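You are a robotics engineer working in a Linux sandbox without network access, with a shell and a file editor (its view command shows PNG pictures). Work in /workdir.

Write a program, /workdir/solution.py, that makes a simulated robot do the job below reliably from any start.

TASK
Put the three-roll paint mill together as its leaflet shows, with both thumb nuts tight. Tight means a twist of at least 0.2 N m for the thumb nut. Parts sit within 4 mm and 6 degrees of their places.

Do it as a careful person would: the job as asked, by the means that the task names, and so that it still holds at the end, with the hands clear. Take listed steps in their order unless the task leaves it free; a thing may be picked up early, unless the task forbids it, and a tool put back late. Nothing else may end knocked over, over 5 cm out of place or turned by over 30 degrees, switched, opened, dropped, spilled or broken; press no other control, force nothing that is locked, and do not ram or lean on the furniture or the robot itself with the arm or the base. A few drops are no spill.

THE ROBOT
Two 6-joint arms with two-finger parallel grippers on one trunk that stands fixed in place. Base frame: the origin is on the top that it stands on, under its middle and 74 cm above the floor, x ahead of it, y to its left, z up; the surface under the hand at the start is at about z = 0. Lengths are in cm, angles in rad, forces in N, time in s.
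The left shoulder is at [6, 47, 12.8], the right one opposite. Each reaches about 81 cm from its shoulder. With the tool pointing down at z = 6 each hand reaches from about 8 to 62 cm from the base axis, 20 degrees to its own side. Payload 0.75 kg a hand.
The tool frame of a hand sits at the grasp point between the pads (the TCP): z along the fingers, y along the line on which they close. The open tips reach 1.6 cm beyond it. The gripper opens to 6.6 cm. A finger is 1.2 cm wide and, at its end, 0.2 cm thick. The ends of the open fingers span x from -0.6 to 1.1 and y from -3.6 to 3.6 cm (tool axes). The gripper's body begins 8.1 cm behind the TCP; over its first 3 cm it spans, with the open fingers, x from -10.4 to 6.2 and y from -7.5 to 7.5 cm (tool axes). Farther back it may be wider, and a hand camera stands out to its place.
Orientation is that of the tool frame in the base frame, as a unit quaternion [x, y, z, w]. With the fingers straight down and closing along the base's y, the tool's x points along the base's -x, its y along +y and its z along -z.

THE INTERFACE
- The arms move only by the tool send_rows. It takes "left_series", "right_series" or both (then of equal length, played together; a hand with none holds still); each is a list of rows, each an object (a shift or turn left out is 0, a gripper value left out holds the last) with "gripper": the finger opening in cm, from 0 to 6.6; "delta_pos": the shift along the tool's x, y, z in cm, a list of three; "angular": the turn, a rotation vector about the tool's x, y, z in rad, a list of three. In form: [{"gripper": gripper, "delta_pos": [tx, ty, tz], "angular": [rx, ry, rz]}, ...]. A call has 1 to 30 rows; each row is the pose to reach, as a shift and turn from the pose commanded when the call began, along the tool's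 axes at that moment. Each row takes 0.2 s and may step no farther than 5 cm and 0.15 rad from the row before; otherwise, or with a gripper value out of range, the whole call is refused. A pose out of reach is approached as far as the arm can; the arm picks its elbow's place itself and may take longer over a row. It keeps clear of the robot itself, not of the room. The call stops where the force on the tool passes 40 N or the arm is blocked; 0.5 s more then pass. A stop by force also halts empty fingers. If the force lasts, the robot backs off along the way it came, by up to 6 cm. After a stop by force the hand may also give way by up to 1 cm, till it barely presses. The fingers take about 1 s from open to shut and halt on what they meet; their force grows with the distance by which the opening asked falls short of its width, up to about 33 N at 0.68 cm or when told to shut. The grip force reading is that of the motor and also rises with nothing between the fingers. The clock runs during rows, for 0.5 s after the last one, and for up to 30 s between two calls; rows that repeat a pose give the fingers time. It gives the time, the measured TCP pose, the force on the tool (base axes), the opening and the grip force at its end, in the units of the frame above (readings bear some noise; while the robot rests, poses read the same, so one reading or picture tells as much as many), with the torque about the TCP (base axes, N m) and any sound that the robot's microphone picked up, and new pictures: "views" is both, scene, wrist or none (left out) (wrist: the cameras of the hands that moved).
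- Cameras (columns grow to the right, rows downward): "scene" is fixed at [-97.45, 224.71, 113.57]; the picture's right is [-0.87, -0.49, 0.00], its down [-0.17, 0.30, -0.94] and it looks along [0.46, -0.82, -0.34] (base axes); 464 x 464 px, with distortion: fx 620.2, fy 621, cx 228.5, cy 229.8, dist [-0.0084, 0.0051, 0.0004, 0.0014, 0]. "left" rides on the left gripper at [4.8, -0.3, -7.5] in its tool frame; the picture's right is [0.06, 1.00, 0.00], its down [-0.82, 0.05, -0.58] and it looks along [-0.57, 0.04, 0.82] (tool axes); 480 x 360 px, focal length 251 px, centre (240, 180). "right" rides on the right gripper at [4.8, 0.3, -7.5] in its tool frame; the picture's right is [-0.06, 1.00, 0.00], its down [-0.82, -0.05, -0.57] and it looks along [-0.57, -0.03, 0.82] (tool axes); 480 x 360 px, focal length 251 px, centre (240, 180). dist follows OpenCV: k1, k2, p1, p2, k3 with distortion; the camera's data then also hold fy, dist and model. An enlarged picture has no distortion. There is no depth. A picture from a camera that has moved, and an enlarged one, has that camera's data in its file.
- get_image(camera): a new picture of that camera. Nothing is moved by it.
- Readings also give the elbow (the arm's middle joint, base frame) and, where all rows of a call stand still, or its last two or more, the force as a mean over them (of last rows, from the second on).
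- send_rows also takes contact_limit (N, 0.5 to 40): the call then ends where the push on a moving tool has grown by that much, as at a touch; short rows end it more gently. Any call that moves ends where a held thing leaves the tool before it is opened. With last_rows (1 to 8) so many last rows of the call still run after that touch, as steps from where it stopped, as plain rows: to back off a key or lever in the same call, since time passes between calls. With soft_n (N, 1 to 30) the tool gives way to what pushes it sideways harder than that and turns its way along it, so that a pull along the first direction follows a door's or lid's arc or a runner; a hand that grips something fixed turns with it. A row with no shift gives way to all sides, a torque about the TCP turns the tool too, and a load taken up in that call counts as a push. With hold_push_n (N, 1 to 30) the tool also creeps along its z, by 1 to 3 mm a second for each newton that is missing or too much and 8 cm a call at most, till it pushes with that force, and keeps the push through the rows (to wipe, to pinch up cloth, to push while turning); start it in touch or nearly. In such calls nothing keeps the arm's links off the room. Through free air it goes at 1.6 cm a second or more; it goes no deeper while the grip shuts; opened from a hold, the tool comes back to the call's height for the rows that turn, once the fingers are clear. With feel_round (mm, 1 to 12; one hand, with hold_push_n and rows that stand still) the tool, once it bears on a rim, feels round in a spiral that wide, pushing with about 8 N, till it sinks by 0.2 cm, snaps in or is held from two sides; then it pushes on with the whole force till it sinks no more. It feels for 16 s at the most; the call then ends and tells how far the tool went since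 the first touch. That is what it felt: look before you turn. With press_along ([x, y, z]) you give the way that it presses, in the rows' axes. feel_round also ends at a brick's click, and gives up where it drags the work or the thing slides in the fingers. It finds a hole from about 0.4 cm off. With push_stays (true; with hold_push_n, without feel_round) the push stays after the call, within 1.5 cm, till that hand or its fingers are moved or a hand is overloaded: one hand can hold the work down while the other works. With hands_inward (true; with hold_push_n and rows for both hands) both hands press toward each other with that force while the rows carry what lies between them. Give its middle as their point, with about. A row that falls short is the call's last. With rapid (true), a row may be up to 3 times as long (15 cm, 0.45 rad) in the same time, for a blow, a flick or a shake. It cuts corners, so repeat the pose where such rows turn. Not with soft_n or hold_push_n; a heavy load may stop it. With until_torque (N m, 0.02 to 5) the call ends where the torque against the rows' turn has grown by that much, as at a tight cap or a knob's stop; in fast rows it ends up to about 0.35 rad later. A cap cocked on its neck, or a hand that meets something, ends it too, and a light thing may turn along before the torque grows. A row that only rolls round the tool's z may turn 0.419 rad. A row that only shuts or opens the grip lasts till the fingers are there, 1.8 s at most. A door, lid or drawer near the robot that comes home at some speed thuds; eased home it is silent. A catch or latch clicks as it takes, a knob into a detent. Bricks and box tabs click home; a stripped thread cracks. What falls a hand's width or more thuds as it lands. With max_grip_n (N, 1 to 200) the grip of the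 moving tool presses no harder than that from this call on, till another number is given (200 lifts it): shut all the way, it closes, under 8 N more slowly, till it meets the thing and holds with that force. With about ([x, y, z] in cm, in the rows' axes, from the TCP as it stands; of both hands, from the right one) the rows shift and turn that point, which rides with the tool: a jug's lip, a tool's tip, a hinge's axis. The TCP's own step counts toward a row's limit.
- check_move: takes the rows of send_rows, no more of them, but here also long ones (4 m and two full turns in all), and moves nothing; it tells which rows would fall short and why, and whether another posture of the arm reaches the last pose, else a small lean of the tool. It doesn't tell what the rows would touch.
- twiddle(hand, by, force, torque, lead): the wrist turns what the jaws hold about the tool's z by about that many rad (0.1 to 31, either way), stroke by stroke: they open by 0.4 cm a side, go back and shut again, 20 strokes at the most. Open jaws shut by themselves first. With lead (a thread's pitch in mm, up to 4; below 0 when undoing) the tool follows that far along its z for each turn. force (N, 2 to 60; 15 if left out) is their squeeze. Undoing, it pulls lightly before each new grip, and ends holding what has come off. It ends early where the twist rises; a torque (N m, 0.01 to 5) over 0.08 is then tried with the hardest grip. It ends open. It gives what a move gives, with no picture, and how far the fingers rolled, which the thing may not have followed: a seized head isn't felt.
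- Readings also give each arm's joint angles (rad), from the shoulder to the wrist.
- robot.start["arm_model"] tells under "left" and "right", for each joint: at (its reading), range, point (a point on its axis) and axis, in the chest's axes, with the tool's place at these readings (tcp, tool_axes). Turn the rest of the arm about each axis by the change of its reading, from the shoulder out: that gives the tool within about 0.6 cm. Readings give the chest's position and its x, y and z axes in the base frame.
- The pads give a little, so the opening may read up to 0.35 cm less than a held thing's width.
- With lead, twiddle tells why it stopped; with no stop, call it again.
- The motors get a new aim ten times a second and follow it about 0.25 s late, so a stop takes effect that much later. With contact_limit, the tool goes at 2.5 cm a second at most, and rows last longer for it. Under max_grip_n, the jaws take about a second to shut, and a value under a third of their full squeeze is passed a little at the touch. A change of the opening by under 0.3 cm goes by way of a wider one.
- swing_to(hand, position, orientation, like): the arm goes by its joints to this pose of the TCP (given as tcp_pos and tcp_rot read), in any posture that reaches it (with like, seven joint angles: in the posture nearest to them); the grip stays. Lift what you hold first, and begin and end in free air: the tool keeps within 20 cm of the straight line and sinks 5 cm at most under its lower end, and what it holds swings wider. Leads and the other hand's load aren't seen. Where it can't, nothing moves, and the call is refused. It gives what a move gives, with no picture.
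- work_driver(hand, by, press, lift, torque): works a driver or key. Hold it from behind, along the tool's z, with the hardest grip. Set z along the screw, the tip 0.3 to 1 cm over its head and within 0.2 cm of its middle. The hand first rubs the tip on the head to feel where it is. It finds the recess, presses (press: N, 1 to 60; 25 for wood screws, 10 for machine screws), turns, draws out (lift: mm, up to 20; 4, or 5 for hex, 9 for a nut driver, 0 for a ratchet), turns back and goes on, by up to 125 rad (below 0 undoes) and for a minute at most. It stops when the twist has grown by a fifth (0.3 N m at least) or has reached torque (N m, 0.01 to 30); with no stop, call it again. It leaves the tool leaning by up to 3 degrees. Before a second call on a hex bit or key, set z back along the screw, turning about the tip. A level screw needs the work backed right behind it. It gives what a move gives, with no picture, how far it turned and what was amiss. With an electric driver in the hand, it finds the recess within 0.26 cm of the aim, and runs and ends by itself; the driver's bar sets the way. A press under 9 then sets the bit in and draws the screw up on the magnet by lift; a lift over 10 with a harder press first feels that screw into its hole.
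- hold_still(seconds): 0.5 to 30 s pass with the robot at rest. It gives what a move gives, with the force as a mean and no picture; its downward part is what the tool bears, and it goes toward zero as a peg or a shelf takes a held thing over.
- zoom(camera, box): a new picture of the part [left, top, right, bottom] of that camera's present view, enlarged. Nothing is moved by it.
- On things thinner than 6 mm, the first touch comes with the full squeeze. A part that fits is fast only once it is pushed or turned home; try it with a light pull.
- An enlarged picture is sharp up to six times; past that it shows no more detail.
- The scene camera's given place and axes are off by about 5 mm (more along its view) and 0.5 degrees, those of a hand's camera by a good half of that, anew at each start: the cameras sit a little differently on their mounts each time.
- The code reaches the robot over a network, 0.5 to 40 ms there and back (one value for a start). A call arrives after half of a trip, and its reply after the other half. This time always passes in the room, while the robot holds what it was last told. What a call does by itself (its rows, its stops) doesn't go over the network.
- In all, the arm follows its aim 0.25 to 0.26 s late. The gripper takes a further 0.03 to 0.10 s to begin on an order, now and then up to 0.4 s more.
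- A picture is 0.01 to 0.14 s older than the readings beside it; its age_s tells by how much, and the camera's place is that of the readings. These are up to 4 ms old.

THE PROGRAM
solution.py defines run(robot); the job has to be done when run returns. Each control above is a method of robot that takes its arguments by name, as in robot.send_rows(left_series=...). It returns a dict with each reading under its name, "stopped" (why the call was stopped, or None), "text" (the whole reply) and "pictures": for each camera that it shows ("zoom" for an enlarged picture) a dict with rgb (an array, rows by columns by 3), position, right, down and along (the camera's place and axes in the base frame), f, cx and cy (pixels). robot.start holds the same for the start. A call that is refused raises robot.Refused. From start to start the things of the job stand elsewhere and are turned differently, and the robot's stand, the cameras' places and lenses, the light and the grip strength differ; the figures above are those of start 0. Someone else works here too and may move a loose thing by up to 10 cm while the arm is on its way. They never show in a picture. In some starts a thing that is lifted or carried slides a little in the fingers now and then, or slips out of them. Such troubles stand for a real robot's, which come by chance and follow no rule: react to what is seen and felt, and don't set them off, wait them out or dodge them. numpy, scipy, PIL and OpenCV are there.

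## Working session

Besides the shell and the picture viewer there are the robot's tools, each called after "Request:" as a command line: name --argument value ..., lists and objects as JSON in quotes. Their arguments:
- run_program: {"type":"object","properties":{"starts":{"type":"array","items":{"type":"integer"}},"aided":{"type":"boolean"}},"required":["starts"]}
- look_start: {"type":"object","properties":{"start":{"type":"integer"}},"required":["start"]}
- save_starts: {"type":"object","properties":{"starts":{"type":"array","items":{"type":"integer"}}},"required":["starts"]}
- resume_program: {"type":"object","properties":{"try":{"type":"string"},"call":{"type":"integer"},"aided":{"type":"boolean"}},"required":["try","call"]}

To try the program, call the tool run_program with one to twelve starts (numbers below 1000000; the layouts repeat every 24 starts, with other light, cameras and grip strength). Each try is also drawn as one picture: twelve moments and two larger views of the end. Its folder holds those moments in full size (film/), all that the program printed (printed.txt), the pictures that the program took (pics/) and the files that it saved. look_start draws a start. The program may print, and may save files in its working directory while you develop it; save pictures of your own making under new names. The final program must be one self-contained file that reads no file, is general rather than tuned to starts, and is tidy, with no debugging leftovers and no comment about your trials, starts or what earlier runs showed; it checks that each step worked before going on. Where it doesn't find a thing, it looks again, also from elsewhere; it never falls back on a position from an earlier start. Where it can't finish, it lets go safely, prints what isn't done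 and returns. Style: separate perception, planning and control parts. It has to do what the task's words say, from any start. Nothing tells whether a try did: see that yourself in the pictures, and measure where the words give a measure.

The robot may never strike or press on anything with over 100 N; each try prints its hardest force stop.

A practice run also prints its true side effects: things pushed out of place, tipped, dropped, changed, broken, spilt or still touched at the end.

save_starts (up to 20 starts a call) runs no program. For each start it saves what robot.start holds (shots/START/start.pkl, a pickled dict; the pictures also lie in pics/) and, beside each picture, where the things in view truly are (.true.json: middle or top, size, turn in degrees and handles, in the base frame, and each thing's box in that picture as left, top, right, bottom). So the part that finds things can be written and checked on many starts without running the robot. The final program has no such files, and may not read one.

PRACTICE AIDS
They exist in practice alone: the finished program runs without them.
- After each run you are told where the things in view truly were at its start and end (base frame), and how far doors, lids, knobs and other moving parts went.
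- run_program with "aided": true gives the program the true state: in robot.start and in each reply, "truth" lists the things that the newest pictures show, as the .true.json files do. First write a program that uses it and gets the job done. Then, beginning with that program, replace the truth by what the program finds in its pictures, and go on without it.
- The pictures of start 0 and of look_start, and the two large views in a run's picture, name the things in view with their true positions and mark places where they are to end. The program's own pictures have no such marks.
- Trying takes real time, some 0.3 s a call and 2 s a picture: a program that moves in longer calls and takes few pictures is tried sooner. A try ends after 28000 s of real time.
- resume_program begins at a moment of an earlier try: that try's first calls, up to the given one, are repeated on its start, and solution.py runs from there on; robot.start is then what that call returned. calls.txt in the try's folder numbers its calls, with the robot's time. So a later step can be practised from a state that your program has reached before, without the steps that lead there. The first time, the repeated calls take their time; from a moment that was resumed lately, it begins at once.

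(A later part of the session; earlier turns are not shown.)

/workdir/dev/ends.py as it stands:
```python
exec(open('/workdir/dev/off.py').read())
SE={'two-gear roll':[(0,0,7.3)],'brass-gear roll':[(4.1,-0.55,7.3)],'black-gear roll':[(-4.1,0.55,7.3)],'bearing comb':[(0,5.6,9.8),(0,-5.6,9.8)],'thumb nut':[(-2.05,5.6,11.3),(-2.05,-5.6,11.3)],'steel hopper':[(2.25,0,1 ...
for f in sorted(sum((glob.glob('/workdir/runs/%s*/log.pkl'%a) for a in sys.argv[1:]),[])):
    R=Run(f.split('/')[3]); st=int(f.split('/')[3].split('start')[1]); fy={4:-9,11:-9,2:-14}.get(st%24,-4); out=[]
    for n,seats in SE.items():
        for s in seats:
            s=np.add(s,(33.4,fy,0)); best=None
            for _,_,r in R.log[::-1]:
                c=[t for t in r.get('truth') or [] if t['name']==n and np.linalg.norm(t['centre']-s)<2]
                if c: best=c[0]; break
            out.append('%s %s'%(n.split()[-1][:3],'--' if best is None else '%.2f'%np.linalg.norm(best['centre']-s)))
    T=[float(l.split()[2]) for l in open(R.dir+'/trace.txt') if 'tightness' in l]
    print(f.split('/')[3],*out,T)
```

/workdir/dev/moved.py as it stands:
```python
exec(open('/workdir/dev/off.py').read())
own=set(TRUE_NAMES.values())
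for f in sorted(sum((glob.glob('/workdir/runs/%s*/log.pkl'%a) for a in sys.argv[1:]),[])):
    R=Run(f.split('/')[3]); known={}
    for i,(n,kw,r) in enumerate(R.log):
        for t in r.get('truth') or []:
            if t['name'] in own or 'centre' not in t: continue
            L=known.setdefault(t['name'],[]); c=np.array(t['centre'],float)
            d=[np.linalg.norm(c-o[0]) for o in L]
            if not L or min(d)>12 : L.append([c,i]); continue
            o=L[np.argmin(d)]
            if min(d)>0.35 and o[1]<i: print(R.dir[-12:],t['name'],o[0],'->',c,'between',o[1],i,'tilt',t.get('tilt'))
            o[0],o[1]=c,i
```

```bash
cd /workdir && python3 dev/ends.py 052; python3 dev/moved.py 052 2>&1 | tail -20; grep -n -B12 -A8 "Trouble" runs/052_start121/trace.txt | cut -c1-200; echo ------; awk '$1>=335 && $1<=400' runs/052_start124/trace.txt | cut -c1-190
```

```text
052_start120 rol 0.10 rol 0.05 rol 0.15 com 0.10 com 0.10 nut 0.05 nut 0.05 hop 0.11 chu 0.00 cra 0.00 [0.38, 0.36]
052_start121 rol 0.20 rol 0.05 rol 0.15 com 0.00 com 0.10 nut 0.05 nut 0.05 hop 0.11 chu 0.00 cra 0.10 [0.39, 0.35]
052_start122 rol 0.10 rol 0.05 rol 0.05 com 0.00 com 0.10 nut 0.05 nut 0.05 hop 0.05 chu 0.10 cra 0.00 [0.34, 0.32]
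052_start124 rol 0.10 rol 0.18 rol 0.15 com 0.10 com 0.10 nut 0.05 nut 0.05 hop 0.05 chu 0.00 cra 0.00 [0.35, 0.37]
29-116    misfit left 0.08 across 0.21 angle 1.0
30-124    frame True s0.82 n509 d[ 0.   -0.01  0.04] [-0.  -0.1  0. ]
31-126    measure s0.68 n380 d[ 0.07 -0.14  0.11] [-1.4 -0.   0.3] a0.79 [32.8  -4.1   7.28] y-90 true [33.5, -4.1, 7.3] y-90 t11
32-126    misfit left 0.12 across 0.14 angle 1.5
33-126 >>> In place: two-gear roll
34-126 CHECKPOINT 1 call 126
35-133   refind brass-gear roll True [0.64] [18.57 17.55  2.34] y-128 up [-0.  -0.1  1. ] moved 0.2 true [19.3, 17.3, 2.3] y-128 t3
36-133    misfit left -4.82 across 28.70 angle 38.3
37-133 TAKE brass-gear roll left slant 18 at [ 0.   -0.88 -0.68] open 6.0 cost 0.0 out [[0.0, 0.0, 5.0]]
38-137    measure s0.65 n360 d[ 0.32 -0.02 -0.21] [ 4.6 -0.1  0.1] a0.77 [18.8  17.32  2.13] y-128 true [19.3, 17.3, 2.3] y-128 t3
39-140    measure s0.59 n439 d[ 0.01  0.15 -0.03] [-1.5  0.   0. ] a0.84 [18.9  17.43  2.1 ] y-128 true [19.3, 17.3, 2.3] y-128 t3
40-148    held s0.63 n207 d[0.   0.1  0.08] [-2.4  0.   0.5] w 3.94 [18.9  17.76  6.62] y-128 true [19.3, 17.6, 6.7] y-128 t3
41:148 >>> Trouble: the left hand has no room there
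42-148  SET DOWN [ 10.28 -13.52   2.72] up [0. 0. 1.] slant 12
43-151    held s0.66 n208 d[ 0.   -0.07  0.02] [ 0.3  0.  -0. ] w 3.94 [ 10.59 -14.36   7.55] y-119 true [11.2, -14.5, 7.8] y-119 t1
44-154     push [0.   0.   1.46] -> [-0.17 -0.01  1.84] [-0.4, 7.6, -3.8]
45-155     push [0.1  0.   1.29] -> [-0.02 -0.14  1.73] [-0.1, -5.4, -1.5]
46-170   refind brass-gear roll True [0.57] [  9.49 -13.95   2.34] y-120 up [ 0.  -0.1  1. ] moved 2.2 true [10.3, -14.2, 2.3] y-120 t7
47-170    misfit left -4.82 across 28.94 angle 30.3
48-170 TAKE brass-gear roll right slant 3 at [ 0.  -0.7 -0.7] open 6.0 cost 0.0 out [[0.0, 0.0, 5.0]]
49-174    measure s0.66 n412 d[-0.    0.    0.02] [-0.1  0.  -0.2] a0.61 [  9.49 -13.94   2.37] y-120 true [10.3, -14.2, 2.3] y-120 t7
------
335     push [ 0.02 -0.04  1.5 ] -> [0.03 0.06 1.43] [-0.4, 1.5, 1.0]
336     push [ 0.01 -0.07  0.88] -> [ 0.12 -0.03  1.12] [-0.1, 2.2, 0.1]
337     push [-0.06 -0.06  0.57] -> [0.03 0.   0.75] [1.4, 2.3, 2.3]
338     push [-0.08 -0.06  0.2 ] -> [-0.01  0.03  0.68] [-0.8, -0.4, 10.2]
340     rub [-0.08 -0.07  0.05] -> [0.05 0.02 0.72] [-3.8, -5.2, 6.2]
341    held s0.56 n181 d[ 0.09 -0.01  0.25] [-0.  -0.9 -0.1] w 1.55 [ 33.89 -14.17  10.58] y-89 true [33.4, -14.7, 10.1] y-90 t0
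341    misfit left 0.97 across 0.13 angle 1.5
344    held s0.71 n212 d[-0.02  0.01 -0.03] [-0.4 -0.   0.2] w 1.55 [ 33.88 -14.24  12.26] y-89 true [33.4, -14.8, 11.9] y-90 t1
344    frame False s0.31 n21 d[-0.01  0.01  0.  ] [ 0.   0.1 -0.1]
348     push [0.   0.   1.95] -> [0.13 0.01 2.19] [2.3, 0.0, 1.9]
349     push [-0.08 -0.01  1.64] -> [0.12 0.09 1.89] [2.2, 1.0, 0.9]
350     push [-0.15 -0.06  1.34] -> [0.12 0.13 1.63] [2.6, 1.0, 2.4]
351     push [-0.22 -0.14  1.08] -> [0.11 0.04 1.34] [4.6, 1.7, 1.8]
352     push [-0.29 -0.16  0.79] -> [0.14 0.03 1.09] [3.8, 2.3, 1.2]
353     push [-0.35 -0.18  0.54] -> [0.13 0.03 1.02] [5.1, 3.1, 1.7]
355     rub [-0.43 -0.2   0.39] -> [0.06 0.05 0.9 ] [-0.7, -4.1, 0.2]
356    held s0.63 n181 d[ 0.05 -0.01  0.08] [ 0.  -0.2 -0.1] w 1.55 [ 33.85 -14.17  10.59] y-89 true [33.4, -14.7, 10.1] y-90 t1
356    misfit left 0.98 across 0.08 angle 1.4
360    held s0.72 n212 d[-0.05  0.   -0.07] [-0.3  0.   0.1] w 1.55 [ 33.77 -14.16  12.11] y-89 true [33.3, -14.7, 11.7] y-90 t2
360    frame False s0.35 n17 d[-0.    0.03 -0.01] [ 0.   0.  -0.1]
363     push [0.   0.   2.11] -> [0.13 0.04 2.19] [1.2, 0.5, 0.6]
364     push [-0.08 -0.02  1.64] -> [ 0.08 -0.01  1.8 ] [3.4, 1.8, 1.7]
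365     push [-0.13 -0.02  1.25] -> [0.12 0.03 1.48] [2.3, 1.8, 1.5]
366     push [-0.2  -0.04  0.93] -> [0.1  0.01 1.13] [3.0, 1.2, 1.1]
367     push [-0.26 -0.04  0.58] -> [0.13 0.02 0.84] [1.1, -1.2, 2.2]
368     push [-0.34 -0.05  0.29] -> [0.13 0.02 0.84] [3.3, 0.7, 8.3]
370     rub [-0.42 -0.06  0.21] -> [ 0.16 -0.    0.89] [-0.9, -5.4, 3.9]
371    held s0.58 n176 d[ 0.04 -0.01  0.07] [-0.  -0.3 -0. ] w 1.55 [ 33.93 -14.21  10.57] y-89 true [33.4, -14.7, 10.1] y-90 t2
371    misfit left 0.96 across 0.17 angle 1.6
375    held s0.71 n208 d[-0.01 -0.01  0.02] [-0.2 -0.6 -0.2] w 1.55 [ 33.8  -14.21  12.22] y-89 true [33.3, -14.7, 11.7] y-90 t2
375    frame False s0.46 n20 d[ 0.01  0.03 -0.  ] [ 0.   0.  -0.1]
375 >>> Trouble: the bearing comb does not go into its place
377  SET DOWN [ 22. -28.   0.] up [0. 0. 1.] slant 12
379    held s0.65 n218 d[-0.11  0.02 -0.31] [0.3 2.  0.2] w 1.55 [ 22.21 -27.71   6.8 ] y-90 true [21.5, -28.1, 6.7] y-90 t2
381     push [0.   0.   1.57] -> [-0.03 -0.13  1.47] [1.6, 1.0, 1.7]
382     push [0.02 0.08 0.92] -> [ 0.1  -0.01  0.76] [-0.7, 1.1, 1.8]
383     push [-0.04  0.08  0.21] -> [0.12 0.07 0.18] [0.4, -0.6, 6.4]
384     push [-0.11  0.04 -0.37] -> [0.24 0.22 0.19] [-4.1, -5.8, 25.3]
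395   refind bearing comb True [0.48, 0.47] [ 21.91 -27.65   1.99] y-89 up [ 0. -0.  1.] moved 0.3 true [21.5, -28.2, 1.9] y-90 t0
395    misfit left -7.62 across 17.95 angle 0.4
395 TAKE bearing comb right slant 0 at [-2.05  0.    1.87] open 3.6 cost 0.0 out [[0.0, 0.0, 5.0]]
400    measure s0.90 n514 d[ 0.14 -0.05 -0.03] [-0.2 -0.1 -0. ] a0.93 [ 22.05 -27.7    1.97] y-89 true [21.5, -28.2, 1.9] y-90 t0
```

```bash
cd /workdir && grep -n -B8 -A6 "Trouble" runs/052_start122/trace.txt | cut -c1-200
```

```text
4-73   refind two-gear roll True [0.69] [18.93  6.6   2.34] y95 up [-0.   0.1  1. ] moved 0.1 true [18.5, 6.6, 2.3] y95 t3
5-73    misfit left -4.82 across 25.52 angle 175.0
6-73 TAKE two-gear roll right slant 3 at [ 0.   0.4 -0.7] open 6.0 cost 0.0 out [[0.0, 0.0, 5.0]]
7-80    measure s0.75 n372 d[-0.15 -0.07 -0.06] [ 0.9 -0.   0.2] a0.40 [19.07  6.68  2.28] y96 true [18.5, 6.6, 2.3] y95 t3
8-84    measure s0.71 n370 d[0.04 0.12 0.04] [ 0. -0. -0.] a0.95 [19.04  6.56  2.32] y96 true [18.5, 6.6, 2.3] y95 t3
9-95    held s0.61 n146 d[-0.01  0.08 -0.17] [-0.1 -0.  -0. ] w 3.96 [19.05  6.18  6.03] y95 true [18.5, 6.4, 6.1] y95 t4
10-99    held s0.68 n146 d[ 0.02 -0.01  0.11] [-1.5 -0.   0. ] w 3.96 [ 34.16 -14.23  21.59] y-88 true [33.3, -14.4, 21.6] y-90 t0
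11-99    frame True s0.71 n160 d[-0.04 -0.    0.07] [ 0. -0.  0.]
12:101 >>> Trouble: stopped in row 2 (right hand): the held thing left the tool
13-112   refind two-gear roll True [0.54] [ 34.11 -13.86   7.32] y-88 up [-0. -0.  1.] moved 6.0 true [33.4, -14.0, 7.3] y-90 t11
14-112    misfit left 0.16 across 0.06 angle 2.5
15-114    frame True s0.81 n476 d[-0.02  0.03 -0.05] [0.1 0.1 0. ]
16-116    measure s0.66 n379 d[-0.06 -0.04  0.12] [-0.3 -0.   0.1] a0.75 [ 34.11 -13.91   7.28] y-88 true [33.4, -14.0, 7.3] y-90 t11
17-116    misfit left 0.12 across 0.07 angle 0.3
18-116 >>> In place: two-gear roll
--
170-401    held s0.80 n67 d[ 0. -0.  0.] [-0.3  0.  -0. ] w 2.46 [31.86 -8.4  13.29] y-153 true [31.1, -8.5, 13.3] y71 t1
171-401    frame False s0.90 n44 d[-0.01  0.01 -0.  ] [ 0. -0. -0.]
172-407     unsettled 0.10 [ 0.18  0.   -0.08] [ 0.98  0.39  1.33  0.01  1.42 -2.61]
173-408    stroke h0.8 q6 -2.62 [ 0.09 -0.04  0.17] w 2.46 T -0.12 [0.8, -0.1, 7.9]
174-409    stroke h0.2 q6 -2.62 [ 0.1  -0.02  0.84] w 2.46 T -0.12 [1.3, 0.2, 13.9]
175-412    stroke h0.4 q6 2.61 [ 0.03 -0.01  0.42] w 2.46 T 0.12 [1.8, 1.1, -4.1]
176-417    held s0.32 n54 d[-0.04 -0.02 -0.59] [-2.5  0.2  0. ] w 2.42 [32.1  -8.23 12.14] y-153 true [31.3, -8.4, 12.1] y65 t0
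177-417    frame True s0.87 n63 d[-0. -0. -0.] [ 0.1 -0.  -0. ]
178:419 >>> Trouble: stopped in row 2 (right hand): the held thing left the tool
179-430   refind thumb nut True [0.69, 0.71] [32.   -8.18 11.97] y-88 up [-0.  0.  1.] moved 1.4 true [31.4, -8.4, 12.1] y46 t0
180-430    misfit left 0.84 across 0.07 angle 2.0
181-432    frame True s0.73 n226 d[-0.06 -0.05 -0.05] [-0.1  0.1 -0. ]
182-434    measure s0.68 n133 d[ 0.04 -0.01  0.93] [ 0.7 -0.2 -0. ] a0.99 [32.07 -8.25 12.06] y-88 true [31.4, -8.4, 12.1] y46 t0
183-434    misfit left 0.93 across 0.04 angle 0.7
184-437    frame True s0.82 n124 d[0.02 0.01 0.  ] [ 0. -0.  0.]
```

```bash
cd /workdir && awk '$1>=255 && $1<=334' runs/052_start124/trace.txt | grep -v push | cut -c1-190; echo ...; awk '$1>=400 && $1<=450' runs/052_start124/trace.txt | cut -c1-190; grep -n "COMB_TOP\b" src/c_models.py src/a_head.py | head; grep -n -A14 "def comb_shape" src/c_models.py
```

```text
255    frame True s0.65 n464 d[-0.08  0.03 -0.07] [0.  0.1 0.1]
257    measure s0.53 n274 d[-0.06  0.15  0.1 ] [-0.4 -0.   0.2] a0.68 [29.53 -7.87  7.24] y-89 true [29.3, -8.3, 7.3] y-90 t169
257    misfit left 0.08 across 0.17 angle 0.5
257 >>> In place: black-gear roll
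257 CHECKPOINT 3 call 257
263   refind bearing comb True [0.49] [ 12.64 -10.9    1.85] y-61 up [-0. -0.  1.] moved 0.3 true [12.3, -11.1, 1.9] y-62 t0
263    misfit left -7.76 across 22.51 angle 28.3
263 TAKE bearing comb right slant 0 at [-2.05  0.    1.87] open 3.6 cost 0.0 out [[0.0, 0.0, 5.0]]
267    measure s0.87 n462 d[ 0.05 -0.14 -0.11] [ 0.3 -0.1 -0. ] a0.94 [ 12.75 -11.     1.74] y-61 true [12.3, -11.1, 1.9] y-62 t0
270    measure s0.87 n475 d[ 0.06 -0.01  0.01] [ 0.   0.  -0.1] a0.96 [ 12.8  -10.98   1.75] y-61 true [12.3, -11.1, 1.9] y-62 t0
280    held s0.80 n186 d[ 0.05 -0.05  0.03] [-0.1 -0.1 -0.2] w 1.55 [ 12.78 -11.18   6.59] y-61 true [12.3, -11.3, 6.7] y-61 t0
283    held s0.77 n188 d[-0.01 -0.    0.  ] [-0.1 -0.  -0. ] w 1.55 [33.63 -2.77 19.84] y-89 true [33.3, -3.2, 19.9] y-90 t1
283    frame True s0.71 n148 d[ 0.07 -0.14  0.02] [-0.2 -0.1 -0.1]
285    held s0.75 n176 d[0.02 0.01 0.06] [ 0.2 -0.4  0. ] w 1.55 [33.75 -2.81 12.2 ] y-89 true [33.4, -3.3, 12.3] y-90 t1
285    frame False s0.69 n41 d[ 0.    0.01 -0.03] [-0.  0. -0.]
285  SEAT short 0.0 [ 1.05  0.55  1.08  0.01  1.51 -2.1 ]
295     rub [-0.16 -0.09 -0.32] -> [-0.02 -0.    0.25] [-4.9, -9.9, 1.2]
296    held s0.61 n125 d[ 0.02 -0.    0.05] [-0.  -0.4  0. ] w 1.55 [33.68 -2.94  9.91] y-89 true [33.3, -3.4, 9.9] y-90 t0
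296    misfit left 0.30 across 0.02 angle 0.8
302    frame True s0.68 n240 d[-0.03  0.11  0.02] [ 0.1 -0.1  0.2]
304    measure s0.66 n613 d[-0.07 -0.03  0.13] [ 0.6  0.1 -0.1] a0.78 [33.62 -2.95  9.74] y-89 true [33.3, -3.4, 9.8] y-90 t0
304    misfit left 0.13 across 0.08 angle 0.6
304 >>> In place: bearing comb
304 CHECKPOINT 4 call 304
311   refind bearing comb True [0.57] [ 22.77 -44.17   1.89] y179 up [ 0. -0.  1.] moved 0.1 true [22.1, -44.7, 1.9] y179 t0
311    misfit left -7.72 across 31.94 angle 91.2
311 TAKE bearing comb right slant 15 at [-1.95  0.    1.88] open 3.6 cost 0.0 out [[0.0, 0.0, 5.0]]
315    measure s0.88 n475 d[ 0.23 -0.07 -0.12] [ 0.1  0.2 -0.2] a0.97 [ 22.69 -44.4    1.78] y178 true [22.1, -44.7, 1.9] y179 t0
318    measure s0.88 n515 d[0.02 0.08 0.05] [ 0.1  0.1 -0. ] a0.98 [ 22.77 -44.42   1.83] y178 true [22.1, -44.7, 1.9] y179 t0
326    held s0.66 n214 d[ 0.03 -0.02 -0.05] [0.2 0.5 0.2] w 1.55 [ 22.64 -44.32   6.67] y179 true [22.0, -44.7, 6.8] y180 t0
329    held s0.67 n215 d[ 0.01 -0.    0.05] [-0.  -0.7 -0.1] w 1.55 [ 34.08 -14.37  19.76] y-90 true [33.6, -14.8, 19.9] y-90 t1
329    frame True s0.62 n59 d[ 0.15 -0.13 -0.07] [-0.1 -0.1 -0. ]
332    held s0.71 n212 d[ 0.   -0.    0.02] [-0.  -0.3 -0. ] w 1.55 [ 33.79 -14.16  12.2 ] y-89 true [33.4, -14.6, 12.2] y-89 t0
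332    frame True s0.38 n65 d[ 0.03 -0.09 -0.23] [ 0.1  0.3 -0.2]
332  SEAT short 0.0 [ 1.03  0.13  1.74 -0.25  1.15 -2.04]
...
400    measure s0.90 n514 d[ 0.14 -0.05 -0.03] [-0.2 -0.1 -0. ] a0.93 [ 22.05 -27.7    1.97] y-89 true [21.5, -28.2, 1.9] y-90 t0
403    measure s0.89 n565 d[ 0.04  0.04 -0.02] [ 0.1 -0.2  0. ] a0.96 [ 22.09 -27.66   1.94] y-89 true [21.5, -28.2, 1.9] y-90 t0
411    held s0.85 n239 d[-0.01  0.03  0.02] [ 0.7 -0.2 -0. ] w 1.55 [ 21.98 -27.82   6.84] y-89 true [21.4, -28.3, 6.7] y-89 t0
414    held s0.85 n239 d[ 0.04  0.01 -0.03] [-0.  -0.1  0.1] w 1.55 [ 33.76 -14.    20.01] y-89 true [33.4, -14.6, 19.9] y-90 t1
414    frame True s0.62 n89 d[-0.05  0.2   0.15] [ 0.2 -0.2  0.5]
418    held s0.79 n238 d[-0.01 -0.    0.01] [ 0.1  0.1 -0. ] w 1.55 [ 33.69 -14.36  12.15] y-89 true [33.3, -14.8, 12.1] y-89 t1
418    frame True s0.64 n96 d[ 0.02 -0.    0.1 ] [-0.1 -0.2 -0.1]
418  SEAT short 0.0 [ 0.9   0.24  1.57 -0.    1.36  0.89]
420     push [0.   0.   2.13] -> [-0.1   0.26  2.19] [0.7, -0.3, -0.1]
421     push [ 0.06 -0.15  1.64] -> [-0.03  0.23  1.67] [5.0, 7.2, -1.4]
422     push [ 0.08 -0.29  1.12] -> [0.03 0.32 1.74] [3.7, 7.5, 2.6]
424     rub [ 0.06 -0.48  1.11] -> [ 0.02 -0.08  1.24] [3.4, 4.9, -3.8]
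425    held s0.76 n235 d[ 0. -0. -0.] [-0.  -0.1 -0. ] w 1.55 [ 33.78 -14.27  10.85] y-89 true [33.3, -14.7, 11.0] y-89 t0
426     push [ 0.02 -0.08  0.69] -> [ 0.1  -0.11  0.73] [-4.2, -6.7, -3.2]
427     push [-0.02 -0.06  0.18] -> [0.09 0.01 0.45] [1.2, -0.3, 0.4]
428     push [-0.06 -0.11 -0.1 ] -> [0.05 0.03 0.29] [3.0, 2.5, 7.6]
429     push [-0.07 -0.18 -0.26] -> [0.05 0.03 0.22] [2.7, 2.7, 10.4]
430    held s0.64 n164 d[ 0.01 -0.    0.02] [-0.  -0.   0.1] w 1.55 [ 33.81 -14.15   9.85] y-89 true [33.4, -14.5, 10.0] y-90 t0
430    misfit left 0.24 across 0.05 angle 0.5
435    frame True s0.64 n325 d[-0.15  0.04  0.06] [ 0.   0.2 -0.3]
437    measure s0.53 n645 d[-0.01  0.1   0.01] [-0.4 -1.  -0.4] a0.44 [ 33.75 -14.08   9.62] y-89 true [33.4, -14.5, 9.8] y-90 t0
437    misfit left 0.01 across 0.10 angle 1.1
437 >>> In place: bearing comb
437 CHECKPOINT 5 call 437
443   refind thumb nut True [0.74] [ 27.09 -20.19   0.78] y-90 up [-0.  0.  1.] moved 0.3 true [26.6, -20.5, 0.8] y121 t0
443   neighbour thumb nut False [0] [ 14.55 -19.94   0.78] y-89 up [0. 0. 1.] moved 0.0 true [26.6, -20.5, 0.8] y121 t0
443    misfit left -10.35 across 17.86 angle 0.3
443 TAKE thumb nut right slant 0 at [0.  0.  0.3] open 4.5600000000000005 cost 0.8 out [[0.0, 0.0, 5.0]]
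447    measure s0.69 n144 d[ 0.01 -0.   -0.1 ] [ 0.  -0.2 -0. ] a0.99 [ 27.1  -20.2    0.68] y-90 true [26.6, -20.5, 0.8] y121 t0
450    measure s0.66 n166 d[ 0.06 -0.06 -0.04] [-0.1  0.1 -0. ] a0.99 [ 27.16 -20.26   0.64] y-90 true [26.6, -20.5, 0.8] y121 t0
src/c_models.py:4:STUD_X, PIN_X, COMB_Y, COMB_TOP = -2.05, 2.265, 5.63, 10.38
41:def comb_shape():
42-    return Shape([box((-5.6, 5.6), (-0.8, 0.8), (1.84, 2.6), BLUE),
43-                  Cylinder(2, 2.6, 3.66, 0.3, STEEL, (PIN_X, 0, 0), 2.0),
44-                  Cylinder(2, 2.6, 2.61, 0.48, HOLE, (STUD_X, 0, 0), 2.0)]
45-                 + [box((x - 0.555, x + 0.555), (-0.795, 0.795), (0, 1.84), BRASS) for x in (-PITCH, 0, PITCH)])
46-
47-
48-def nut_shape():
49-    return Shape([Cylinder(2, 0.5, 1.5, 1.16, BRASS), Cylinder(2, 0.5, 1.33, 1.25, BRASS, trust=0.4),
50-                  Cylinder(2, 0, 0.5, 0.8, BRASS, trust=0.6), Cylinder(2, -0.01, 1.51, 0.425, HOLE)])
51-
52-
53-def hopper_shape():
54-    wall, length, low, high, top = 0.235, 4.35, 1.49, 2.3, 4.0
55-    solids = []
```

Request:
run_program --starts '[125,126,127,128]' --aided true

```text
start 125: the program ran to its end; ended at 1608 s after 973 calls; force stops 0; side effects: none; picture: runs/053_start125/film.png
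truly, at the start (base frame, cm): two-gear roll middle [34.9, 17.5, 3.4], turned -90.0 degrees; brass-gear roll middle [11.7, -1.2, 2.3], turned -100.0 degrees; black-gear roll middle [52.6, 14.2, 2.0], turned -78.0 degrees; bearing comb middle [18.4, -24.6, 1.9], turned -74.0 degrees; bearing comb middle [47.4, -30.8, 1.9], turned 32.0 degrees; steel hopper middle [45.1, -18.9, 2.0], turned 164.0 degrees; steel apron chute middle [34.0, -40.9, 0.9], turned -120.0 degrees; roll mill crank middle [33.4, -34.0, 5.1], turned 90.0 degrees; thumb nut middle [27.8, -23.8, 0.8], turned 115.0 degrees; thumb nut middle [32.7, -17.5, 0.8], turned -47.0 degrees; piston middle [32.4, 32.5, 4.1], turned -90.0 degrees; leaflet middle [64.7, -4.9, 13.3], turned -90.0 degrees
truly, at the end (base frame, cm): two-gear roll middle [33.4, -4.1, 7.3], turned -90.0 degrees; brass-gear roll middle [37.5, -4.5, 7.3], turned -90.0 degrees; black-gear roll middle [29.3, -3.4, 7.3], turned -90.0 degrees; bearing comb middle [33.4, 1.6, 9.8], turned -90.0 degrees; bearing comb middle [33.4, -9.5, 9.8], turned -90.0 degrees; steel hopper middle [35.6, -3.9, 11.5], turned 90.0 degrees; steel apron chute middle [23.4, -3.9, 4.9], turned -90.0 degrees; roll mill crank middle [41.4, -15.2, 5.1], turned 97.0 degrees; thumb nut middle [31.3, -9.6, 11.3], turned -1.0 degrees; thumb nut middle [31.3, 1.6, 11.3], turned -101.0 degrees; steel barrel middle [33.4, 40.5, 3.1], turned -90.0 degrees; piston middle [32.4, 32.5, 4.1], turned -90.0 degrees
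223 Trouble: stopped in row 10 (left hand): the held thing left the tool
372 Trouble: the black-gear roll does not show in the hand as it was taken
973 The mill is put together and both nuts are tight.
973 cpu 65

start 126: the program ran to its end; ended at 1325 s after 782 calls; force stops 0; side effects: none; picture: runs/053_start126/film.png
truly, at the start (base frame, cm): two-gear roll middle [14.4, 17.2, 2.3], turned 56.0 degrees; brass-gear roll middle [27.7, 17.0, 3.4], turned -90.0 degrees; black-gear roll middle [42.1, 17.8, 3.4], turned -90.0 degrees; bearing comb middle [17.7, -1.4, 1.9], turned 47.0 degrees; bearing comb middle [23.5, -32.6, 1.9], turned 51.0 degrees; steel hopper middle [48.2, -19.6, 2.0], turned 95.0 degrees; steel apron chute middle [38.4, -43.6, 0.9], turned -106.0 degrees; roll mill crank middle [33.4, -34.0, 5.1], turned 90.0 degrees; thumb nut middle [40.4, -27.3, 0.8], turned 25.0 degrees; thumb nut middle [20.2, -12.8, 0.8], turned 148.0 degrees; piston middle [32.4, 32.5, 4.1], turned -90.0 degrees; palm knob middle [23.9, 34.0, 1.2], turned 90.0 degrees; leaflet middle [64.3, -6.0, 13.3], turned -90.0 degrees; steel barrel middle [33.4, 40.5, 3.1], turned -90.0 degrees
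truly, at the end (base frame, cm): two-gear roll middle [33.4, -4.2, 7.3], turned -90.0 degrees; brass-gear roll middle [37.5, -4.7, 7.3], turned -90.0 degrees; black-gear roll middle [29.3, -3.6, 7.3], turned -90.0 degrees; bearing comb middle [33.4, 1.6, 9.8], turned -90.0 degrees; bearing comb middle [33.5, -9.6, 9.8], turned -90.0 degrees; steel hopper middle [35.7, -3.9, 11.5], turned 90.0 degrees; steel apron chute middle [23.4, -4.0, 4.9], turned -90.0 degrees; roll mill crank middle [41.4, -15.2, 5.1], turned 100.0 degrees; thumb nut middle [31.3, -9.6, 11.3], turned -34.0 degrees; thumb nut middle [31.3, 1.6, 11.3], turned 169.0 degrees; steel barrel middle [33.4, 40.5, 3.1], turned -90.0 degrees; brass screw cap middle [24.4, 41.0, 0.8], turned 90.0 degrees; piston middle [32.4, 32.5, 4.1], turned -90.0 degrees; leaflet middle [59.8, 53.0, 13.3], turned -90.0 degrees; palm knob middle [23.9, 34.0, 1.2], turned 90.0 degrees; brass nozzle middle [23.9, 69.2, 2.9], turned -90.0 degrees
782 The mill is put together and both nuts are tight.
782 cpu 57

start 127: the program ran to its end; ended at 1346 s after 801 calls; force stops 0; side effects: none; picture: runs/053_start127/film.png
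truly, at the start (base frame, cm): two-gear roll middle [34.9, 17.5, 3.4], turned -90.0 degrees; brass-gear roll middle [23.4, 11.0, 2.3], turned 153.0 degrees; black-gear roll middle [47.8, 16.2, 2.0], turned 87.0 degrees; bearing comb middle [18.6, -20.7, 1.9], turned 130.0 degrees; bearing comb middle [17.0, -36.1, 1.9], turned 72.0 degrees; steel hopper middle [44.2, -22.7, 2.0], turned 113.0 degrees; steel apron chute middle [46.5, -43.7, 0.9], turned 152.0 degrees; roll mill crank middle [33.4, -34.0, 5.1], turned 90.0 degrees; thumb nut middle [18.6, -3.3, 0.8], turned 15.0 degrees; thumb nut middle [28.9, -28.1, 0.8], turned 113.0 degrees; piston middle [32.4, 32.5, 4.1], turned -90.0 degrees; leaflet middle [64.3, 0.8, 13.3], turned -88.0 degrees; steel barrel middle [33.4, 40.5, 3.1], turned -90.0 degrees; brass screw cap middle [24.4, 41.0, 0.8], turned 90.0 degrees
truly, at the end (base frame, cm): two-gear roll middle [33.4, -4.2, 7.3], turned -90.0 degrees; brass-gear roll middle [37.5, -4.7, 7.3], turned -90.0 degrees; black-gear roll middle [29.3, -3.6, 7.3], turned -90.0 degrees; bearing comb middle [33.4, 1.6, 9.8], turned -90.0 degrees; bearing comb middle [33.4, -9.7, 9.8], turned -90.0 degrees; steel hopper middle [35.6, -4.0, 11.5], turned -90.0 degrees; steel apron chute middle [23.4, -3.8, 4.9], turned -90.0 degrees; roll mill crank middle [41.4, -15.2, 5.1], turned 89.0 degrees; thumb nut middle [31.3, 1.6, 11.3], turned -130.0 degrees; thumb nut middle [31.3, -9.6, 11.3], turned -29.0 degrees; steel barrel middle [33.4, 40.5, 3.1], turned -90.0 degrees; brass screw cap middle [24.4, 41.0, 0.8], turned 90.0 degrees; piston middle [32.4, 32.5, 4.1], turned -90.0 degrees; palm knob middle [23.9, 34.0, 1.2], turned 90.0 degrees; leaflet middle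 [59.8, 53.0, 13.3], turned -90.0 degrees; brass nozzle middle [23.9, 69.2, 2.9], turned -90.0 degrees
682 Trouble: the apron chute does not show where it was
801 The mill is put together and both nuts are tight.
801 cpu 58

start 128: the program ran to its end; ended at 1336 s after 797 calls; force stops 0; side effects: none; picture: runs/053_start128/film.png
truly, at the start (base frame, cm): two-gear roll middle [34.9, 17.5, 3.4], turned -90.0 degrees; brass-gear roll middle [23.4, 11.1, 2.3], turned 123.0 degrees; black-gear roll middle [46.1, 23.2, 2.0], turned -4.0 degrees; bearing comb middle [29.1, -24.7, 1.9], turned -166.0 degrees; bearing comb middle [19.1, -26.7, 1.9], turned 144.0 degrees; steel hopper middle [47.3, -13.4, 2.0], turned 89.0 degrees; steel apron chute middle [42.6, -32.6, 0.9], turned -69.0 degrees; roll mill crank middle [33.4, -34.0, 5.1], turned 90.0 degrees; thumb nut middle [43.6, -46.7, 0.8], turned 133.0 degrees; thumb nut middle [35.7, -16.9, 0.8], turned -3.0 degrees; steel barrel middle [33.4, 40.5, 3.1], turned -90.0 degrees; leaflet middle [59.7, 53.0, 13.3], turned -90.0 degrees; piston middle [32.4, 32.5, 4.1], turned -90.0 degrees; brass screw cap middle [24.4, 41.0, 0.8], turned 90.0 degrees; palm knob middle [23.9, 34.0, 1.2], turned 90.0 degrees; tube socket middle [40.9, 72.0, 2.1], turned -90.0 degrees
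truly, at the end (base frame, cm): two-gear roll middle [33.5, -4.2, 7.3], turned -90.0 degrees; brass-gear roll middle [37.5, -4.6, 7.3], turned -90.0 degrees; black-gear roll middle [29.3, -3.5, 7.3], turned -90.0 degrees; bearing comb middle [33.4, 1.6, 9.8], turned -90.0 degrees; bearing comb middle [33.5, -9.6, 9.8], turned -90.0 degrees; steel hopper middle [35.6, -4.0, 11.5], turned -90.0 degrees; steel apron chute middle [23.4, -3.9, 4.9], turned -90.0 degrees; roll mill crank middle [41.4, -15.2, 5.1], turned 102.0 degrees; thumb nut middle [31.4, -9.6, 11.3], turned 39.0 degrees; thumb nut middle [31.3, 1.6, 11.3], turned 94.0 degrees; steel barrel middle [33.4, 40.5, 3.1], turned -90.0 degrees; brass screw cap middle [24.4, 41.0, 0.8], turned 90.0 degrees; piston middle [32.4, 32.5, 4.1], turned -90.0 degrees; palm knob middle [23.9, 34.0, 1.2], turned 90.0 degrees; leaflet middle [59.7, 53.0, 13.3], turned -90.0 degrees
797 The mill is put together and both nuts are tight.
797 cpu 56
```

```bash
cd /workdir && python3 dev/ends.py 053; python3 dev/moved.py 053 2>&1 | tail -20; grep -h -B7 -A7 "Trouble" runs/053_start125/trace.txt runs/053_start127/trace.txt | grep -v push| cut -c1-200
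```

```text
053_start125 rol 0.10 rol 0.05 rol 0.05 com 0.00 com 0.10 nut 0.05 nut 0.05 hop 0.11 chu 0.10 cra 0.00 [0.33, 0.4]
053_start126 rol 0.20 rol 0.15 rol 0.15 com 0.00 com 0.10 nut 0.05 nut 0.05 hop 0.11 chu 0.00 cra 0.00 [0.33, 0.34]
053_start127 rol 0.20 rol 0.15 rol 0.15 com 0.00 com 0.10 nut 0.05 nut 0.05 hop 0.05 chu 0.20 cra 0.00 [0.29, 0.34]
053_start128 rol 0.22 rol 0.05 rol 0.05 com 0.00 com 0.10 nut 0.05 nut 0.05 hop 0.05 chu 0.10 cra 0.00 [0.37, 0.4]
195 CHECKPOINT 2 call 195
203   refind black-gear roll True [0.66] [53.02 14.06  2.01] y-78 up [-0. -0.  1.] moved 0.5 true [52.6, 14.2, 2.0] y-78 t161
203    misfit left -5.15 across 29.23 angle 11.7
203 TAKE black-gear roll left slant 14 at [ 0.18  0.3  -0.68] open 4.9 cost 0.7 out [[0.0, 0.0, 5.0]]
207    measure s0.69 n410 d[ 0.01  0.13 -0.04] [0.6 0.  0.2] a0.95 [53.   14.19  1.97] y-78 true [52.6, 14.2, 2.0] y-78 t161
210    measure s0.64 n409 d[-0.01 -0.04 -0.14] [-1.4  0.1 -0.2] a0.97 [53.   14.15  1.82] y-78 true [52.6, 14.2, 2.0] y-78 t161
222    held s0.46 n169 d[-0.    0.03 -0.06] [ 0.1 -0.   0.5] w 3.94 [52.71 14.17  5.86] y-77 true [52.2, 14.2, 6.0] y-78 t161
223 >>> Trouble: stopped in row 10 (left hand): the held thing left the tool
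235   refind black-gear roll True [0.42] [51.8   9.88  3.09] y-79 up [0. 0. 1.] moved 9.3 true [52.9, 10.6, 2.0] y-82 t123
235    misfit left -4.07 across 25.89 angle 10.7
235 TAKE black-gear roll left slant 12 at [ 0.    0.12 -0.68] open 6.0 cost 0.0 out [[0.0, 0.0, 5.0]]
240    measure s0.30 n414 d[ 1.63 -0.12 -0.49] [-1.1 -0.4  3.1] a0.86 [53.42 10.09  2.6 ] y-76 true [52.9, 10.6, 2.0] y-82 t123
245    measure s0.33 n414 d[-0.08  0.05 -0.15] [ 1.2  0.1 -0.6] a0.52 [53.33 10.12  2.45] y-77 true [52.9, 10.6, 2.0] y-82 t123
259    held s0.35 n23 d[-0.   -0.07  0.09] [-0.2 -0.  -0.8] w 3.98 [53.11 10.03  5.93] y-78 true [52.7, 10.7, 6.0] y-80 t122
261    held s0.48 n171 d[ 0.03 -0.09 -0.19] [ 0.1 -0.1 -1.4] w 3.98 [29.55 -3.49 21.2 ] y-91 true [29.3, -3.0, 21.3] y-92 t138
--
357     rub [-0.52 -0.49  2.22] -> [-0.46 -0.54  2.84] [1.5, -2.2, 3.7]
359     rub [-0.57 -0.45  2.13] -> [-0.47 -0.56  2.85] [2.2, -3.3, 3.8]
361     rub [-0.61 -0.4   2.06] -> [-0.47 -0.6   2.91] [3.8, -5.9, 2.5]
362    held s0.23 n146 d[-0.05  0.05  0.29] [2.3 0.3 1.2] w 3.92 [29.04 -3.92 10.07] y-90 true [28.8, -3.3, 10.1] y-85 t133
362    misfit left 2.91 across 0.76 angle 1.1
371     unsettled 0.20 [0.26 0.05 0.18] [-1.17  0.4   1.32  0.12  0.99  0.38]
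372    held s0.30 n34 d[-0.03  0.12  0.2 ] [ 0.4  0.7 -1.6] w 3.94 [29.77 -3.28 13.54] y-89 true [29.5, -2.8, 13.5] y-77 t132
372 >>> Trouble: the black-gear roll does not show in the hand as it was taken
373  SET DOWN [14.55 12.    2.  ] up [0. 0. 1.] slant 20
376    held s0.26 n47 d[ 0.02 -0.05 -0.2 ] [ 1.9 -0.4 -0. ] w 3.89 [14.53 11.82  7.34] y0 true [13.4, 11.5, 7.4] y3 t115
394   refind black-gear roll True [0.7] [13.15 12.06  2.06] y2 up [-0. -0.  1.] moved 0.9 true [12.9, 11.7, 2.0] y2 t122
--
672    misfit left 0.14 across 0.03 angle 0.1
672 >>> In place: hopper
672 CHECKPOINT 8 call 672
678   refind apron chute True [0.7] [ 46.5  -43.21   1.11] y151 up [-0. -0.  1.] moved 0.4 true [46.5, -43.7, 0.9] y152 t0
678    misfit left -3.68 across 45.68 angle 120.8
678 TAKE apron chute right slant 2 at [-3.8  -4.36  0.2 ] open 2.2800000000000002 cost 0.0 out [[0.0, 0.0, 5.0]]
682    measure s0.20 n658 d[ 0.58  0.04 -0.12] [ 0.9 -0.3  2.7] a0.09 NONE true [44.5, -48.4, 0.9] y154 t0
682 >>> Trouble: the apron chute does not show where it was
690   refind apron chute True [0.71] [ 43.74 -49.6    1.06] y153 up [-0. -0.  1.] moved 7.0 true [43.8, -50.2, 0.9] y154 t0
690    misfit left -3.73 across 50.11 angle 119.2
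690 TAKE apron chute right slant 1 at [-3.8  -4.36  0.2 ] open 2.2800000000000002 cost 0.0 out [[0.0, 0.0, 5.0]]
694    measure s0.70 n748 d[ 0.14  0.24 -0.08] [ 1.3  0.6 -0.1] a0.98 [ 43.9  -49.83   0.98] y153 true [43.8, -50.2, 0.9] y154 t0
697    measure s0.69 n930 d[0.08 0.07 0.03] [ 0.5 -0.1 -0.1] a0.96 [ 43.93 -49.94   1.01] y153 true [43.8, -50.2, 0.9] y154 t0
706    held s0.83 n332 d[ 0.09 -0.02 -0.07] [-0.6  1.6 -0.1] w 0.23 [ 43.68 -49.95   5.9 ] y153 true [43.6, -50.2, 5.8] y154 t0
709    held s0.80 n329 d[-0.04  0.01  0.02] [ 0.6 -1.7  0.2] w 0.23 [23.58 -4.21 15.24] y-88 true [23.4, -4.1, 15.6] y-89 t32
```

```bash
cd /workdir && awk '$1>=223 && $1<=400' runs/053_start125/trace.txt | grep -v -e push -e rub | cut -c1-200; ls runs/053_start125/pics | grep -E '^(22[4-9]|23|24|25|26)' | grep png | tr '\n' ' '; cat dev/mont.py
```

```text
223 >>> Trouble: stopped in row 10 (left hand): the held thing left the tool
235   refind black-gear roll True [0.42] [51.8   9.88  3.09] y-79 up [0. 0. 1.] moved 9.3 true [52.9, 10.6, 2.0] y-82 t123
235    misfit left -4.07 across 25.89 angle 10.7
235 TAKE black-gear roll left slant 12 at [ 0.    0.12 -0.68] open 6.0 cost 0.0 out [[0.0, 0.0, 5.0]]
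240    measure s0.30 n414 d[ 1.63 -0.12 -0.49] [-1.1 -0.4  3.1] a0.86 [53.42 10.09  2.6 ] y-76 true [52.9, 10.6, 2.0] y-82 t123
245    measure s0.33 n414 d[-0.08  0.05 -0.15] [ 1.2  0.1 -0.6] a0.52 [53.33 10.12  2.45] y-77 true [52.9, 10.6, 2.0] y-82 t123
259    held s0.35 n23 d[-0.   -0.07  0.09] [-0.2 -0.  -0.8] w 3.98 [53.11 10.03  5.93] y-78 true [52.7, 10.7, 6.0] y-80 t122
261    held s0.48 n171 d[ 0.03 -0.09 -0.19] [ 0.1 -0.1 -1.4] w 3.98 [29.55 -3.49 21.2 ] y-91 true [29.3, -3.0, 21.3] y-92 t138
261    frame True s0.76 n147 d[0.04 0.05 0.11] [-0.  -0.1 -0.1]
264    held s0.48 n154 d[ 0.02 -0.06  0.09] [ 0.8 -0.  -0.1] w 3.98 [29.48 -3.4  13.64] y-89 true [29.3, -2.7, 13.7] y-91 t137
264    frame True s0.77 n164 d[-0.11 -0.06 -0.08] [0.  0.1 0.1]
264  SEAT short 1.2 [-1.19  0.46  1.23  0.16  1.1   0.32]
276    held s0.36 n158 d[-0.04 -0.22  0.18] [-0.9  0.1  1. ] w 3.94 [29.37 -3.63 11.62] y-88 true [29.1, -2.8, 11.6] y-88 t135
280    held s0.30 n165 d[-0.02 -0.01  0.11] [-1.4  0.   0.7] w 3.94 [29.47 -3.97 11.43] y-89 true [29.2, -3.1, 11.2] y-87 t134
285    held s0.39 n160 d[ 0.02 -0.11 -0.12] [-1.3 -0.1  0. ] w 3.94 [29.66 -4.25 10.6 ] y-90 true [29.4, -3.3, 10.5] y-90 t136
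287    held s0.41 n156 d[ 0.03  0.22 -0.25] [ 1.  -0.1  0.1] w 3.92 [29.67 -4.26 10.23] y-90 true [29.5, -3.5, 10.0] y-89 t137
287    misfit left 3.07 across 0.93 angle 0.6
291    held s0.47 n150 d[ 0.    0.04 -0.09] [1.  0.  0.2] w 3.92 [29.66 -3.15 13.31] y-89 true [29.4, -2.5, 13.3] y-89 t137
291    frame True s0.72 n159 d[ 0.07  0.06 -0.03] [ 0.1 -0.   0.2]
303    held s0.42 n154 d[ 0.   -0.01 -0.  ] [-0.2 -0.   0. ] w 3.92 [29.42 -3.5  12.01] y-89 true [29.2, -2.7, 11.8] y-90 t137
308    held s0.38 n145 d[-0.    0.02  0.1 ] [1.5 0.  0.3] w 3.92 [29.67 -3.77 11.59] y-89 true [29.4, -3.0, 11.3] y-88 t137
317    held s0.43 n146 d[ 0.01  0.05 -0.09] [ 1.2 -0.1 -0.3] w 3.92 [29.77 -3.87 10.54] y-90 true [29.5, -3.2, 10.3] y-90 t137
322    held s0.48 n142 d[-0.  -0.  -0.1] [0.8 0.  0.1] w 3.92 [29.62 -3.96  9.33] y-90 true [29.3, -3.3, 9.2] y-90 t137
326    held s0.49 n136 d[-0.01  0.03 -0.1 ] [ 1.4  0.1 -0.1] w 3.92 [29.58 -3.97  8.31] y-89 true [29.3, -3.4, 8.3] y-90 t137
326    misfit left 1.15 across 0.64 angle 1.1
330    held s0.51 n143 d[0.01 0.05 0.02] [ 0.6 -0.1  0. ] w 3.92 [29.63 -3.16 13.39] y-89 true [29.3, -2.6, 13.2] y-90 t137
330    frame True s0.74 n209 d[ 0.09 -0.06  0.1 ] [-0.1 -0.1  0.1]
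346    held s0.29 n142 d[-0.03  0.07  0.26] [-1.1  0.2  1. ] w 3.92 [29.1  -3.68 10.89] y-89 true [28.9, -3.1, 10.9] y-86 t136
354    held s0.17 n140 d[-0.01 -0.06  0.03] [0.6 0.1 0.5] w 3.92 [28.97 -3.79 10.09] y-90 true [28.7, -3.2, 10.2] y-84 t133
362    held s0.23 n146 d[-0.05  0.05  0.29] [2.3 0.3 1.2] w 3.92 [29.04 -3.92 10.07] y-90 true [28.8, -3.3, 10.1] y-85 t133
362    misfit left 2.91 across 0.76 angle 1.1
371     unsettled 0.20 [0.26 0.05 0.18] [-1.17  0.4   1.32  0.12  0.99  0.38]
372    held s0.30 n34 d[-0.03  0.12  0.2 ] [ 0.4  0.7 -1.6] w 3.94 [29.77 -3.28 13.54] y-89 true [29.5, -2.8, 13.5] y-77 t132
372 >>> Trouble: the black-gear roll does not show in the hand as it was taken
373  SET DOWN [14.55 12.    2.  ] up [0. 0. 1.] slant 20
376    held s0.26 n47 d[ 0.02 -0.05 -0.2 ] [ 1.9 -0.4 -0. ] w 3.89 [14.53 11.82  7.34] y0 true [13.4, 11.5, 7.4] y3 t115
394   refind black-gear roll True [0.7] [13.15 12.06  2.06] y2 up [-0. -0.  1.] moved 0.9 true [12.9, 11.7, 2.0] y2 t122
394    misfit left -5.10 across 22.45 angle 92.3
394 TAKE black-gear roll left slant 0 at [ 0.   0.3 -0.7] open 6.0 cost 0.0 out [[0.0, 0.0, 5.0]]
399    measure s0.68 n348 d[-0.08 -0.29 -0.06] [ 1.3  0.  -0. ] a0.98 [13.44 11.99  2.01] y2 true [12.9, 11.7, 2.0] y2 t122
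224_right.png 225_zoom.png 230_left.png 231_zoom.png 233_left.png 234_zoom.png 237_left.png 238_zoom.png 240_left.png 241_zoom.png 254_left.png 264_left.png 265_zoom.png 267_left.png 268_zoom.png import sys,glob,numpy as np
from PIL import Image
# usage: mont.py out cols rot180 files...
out=sys.argv[1]; cols=int(sys.argv[2]); rot=int(sys.argv[3]); fs=sys.argv[4:]
ims=[np.array(Image.open(f).convert('RGB')) for f in fs]
if rot: ims=[i[::-1,::-1] for i in ims]
h=max(i.shape[0] for i in ims); w=max(i.shape[1] for i in ims)
rows=(len(ims)+cols-1)//cols
M=np.zeros((rows*h,cols*w,3),np.uint8)
for k,i in enumerate(ims):
    M[k//cols*h:k//cols*h+i.shape[0],k%cols*w:k%cols*w+i.shape[1]]=i
Image.fromarray(M).save(out)
```

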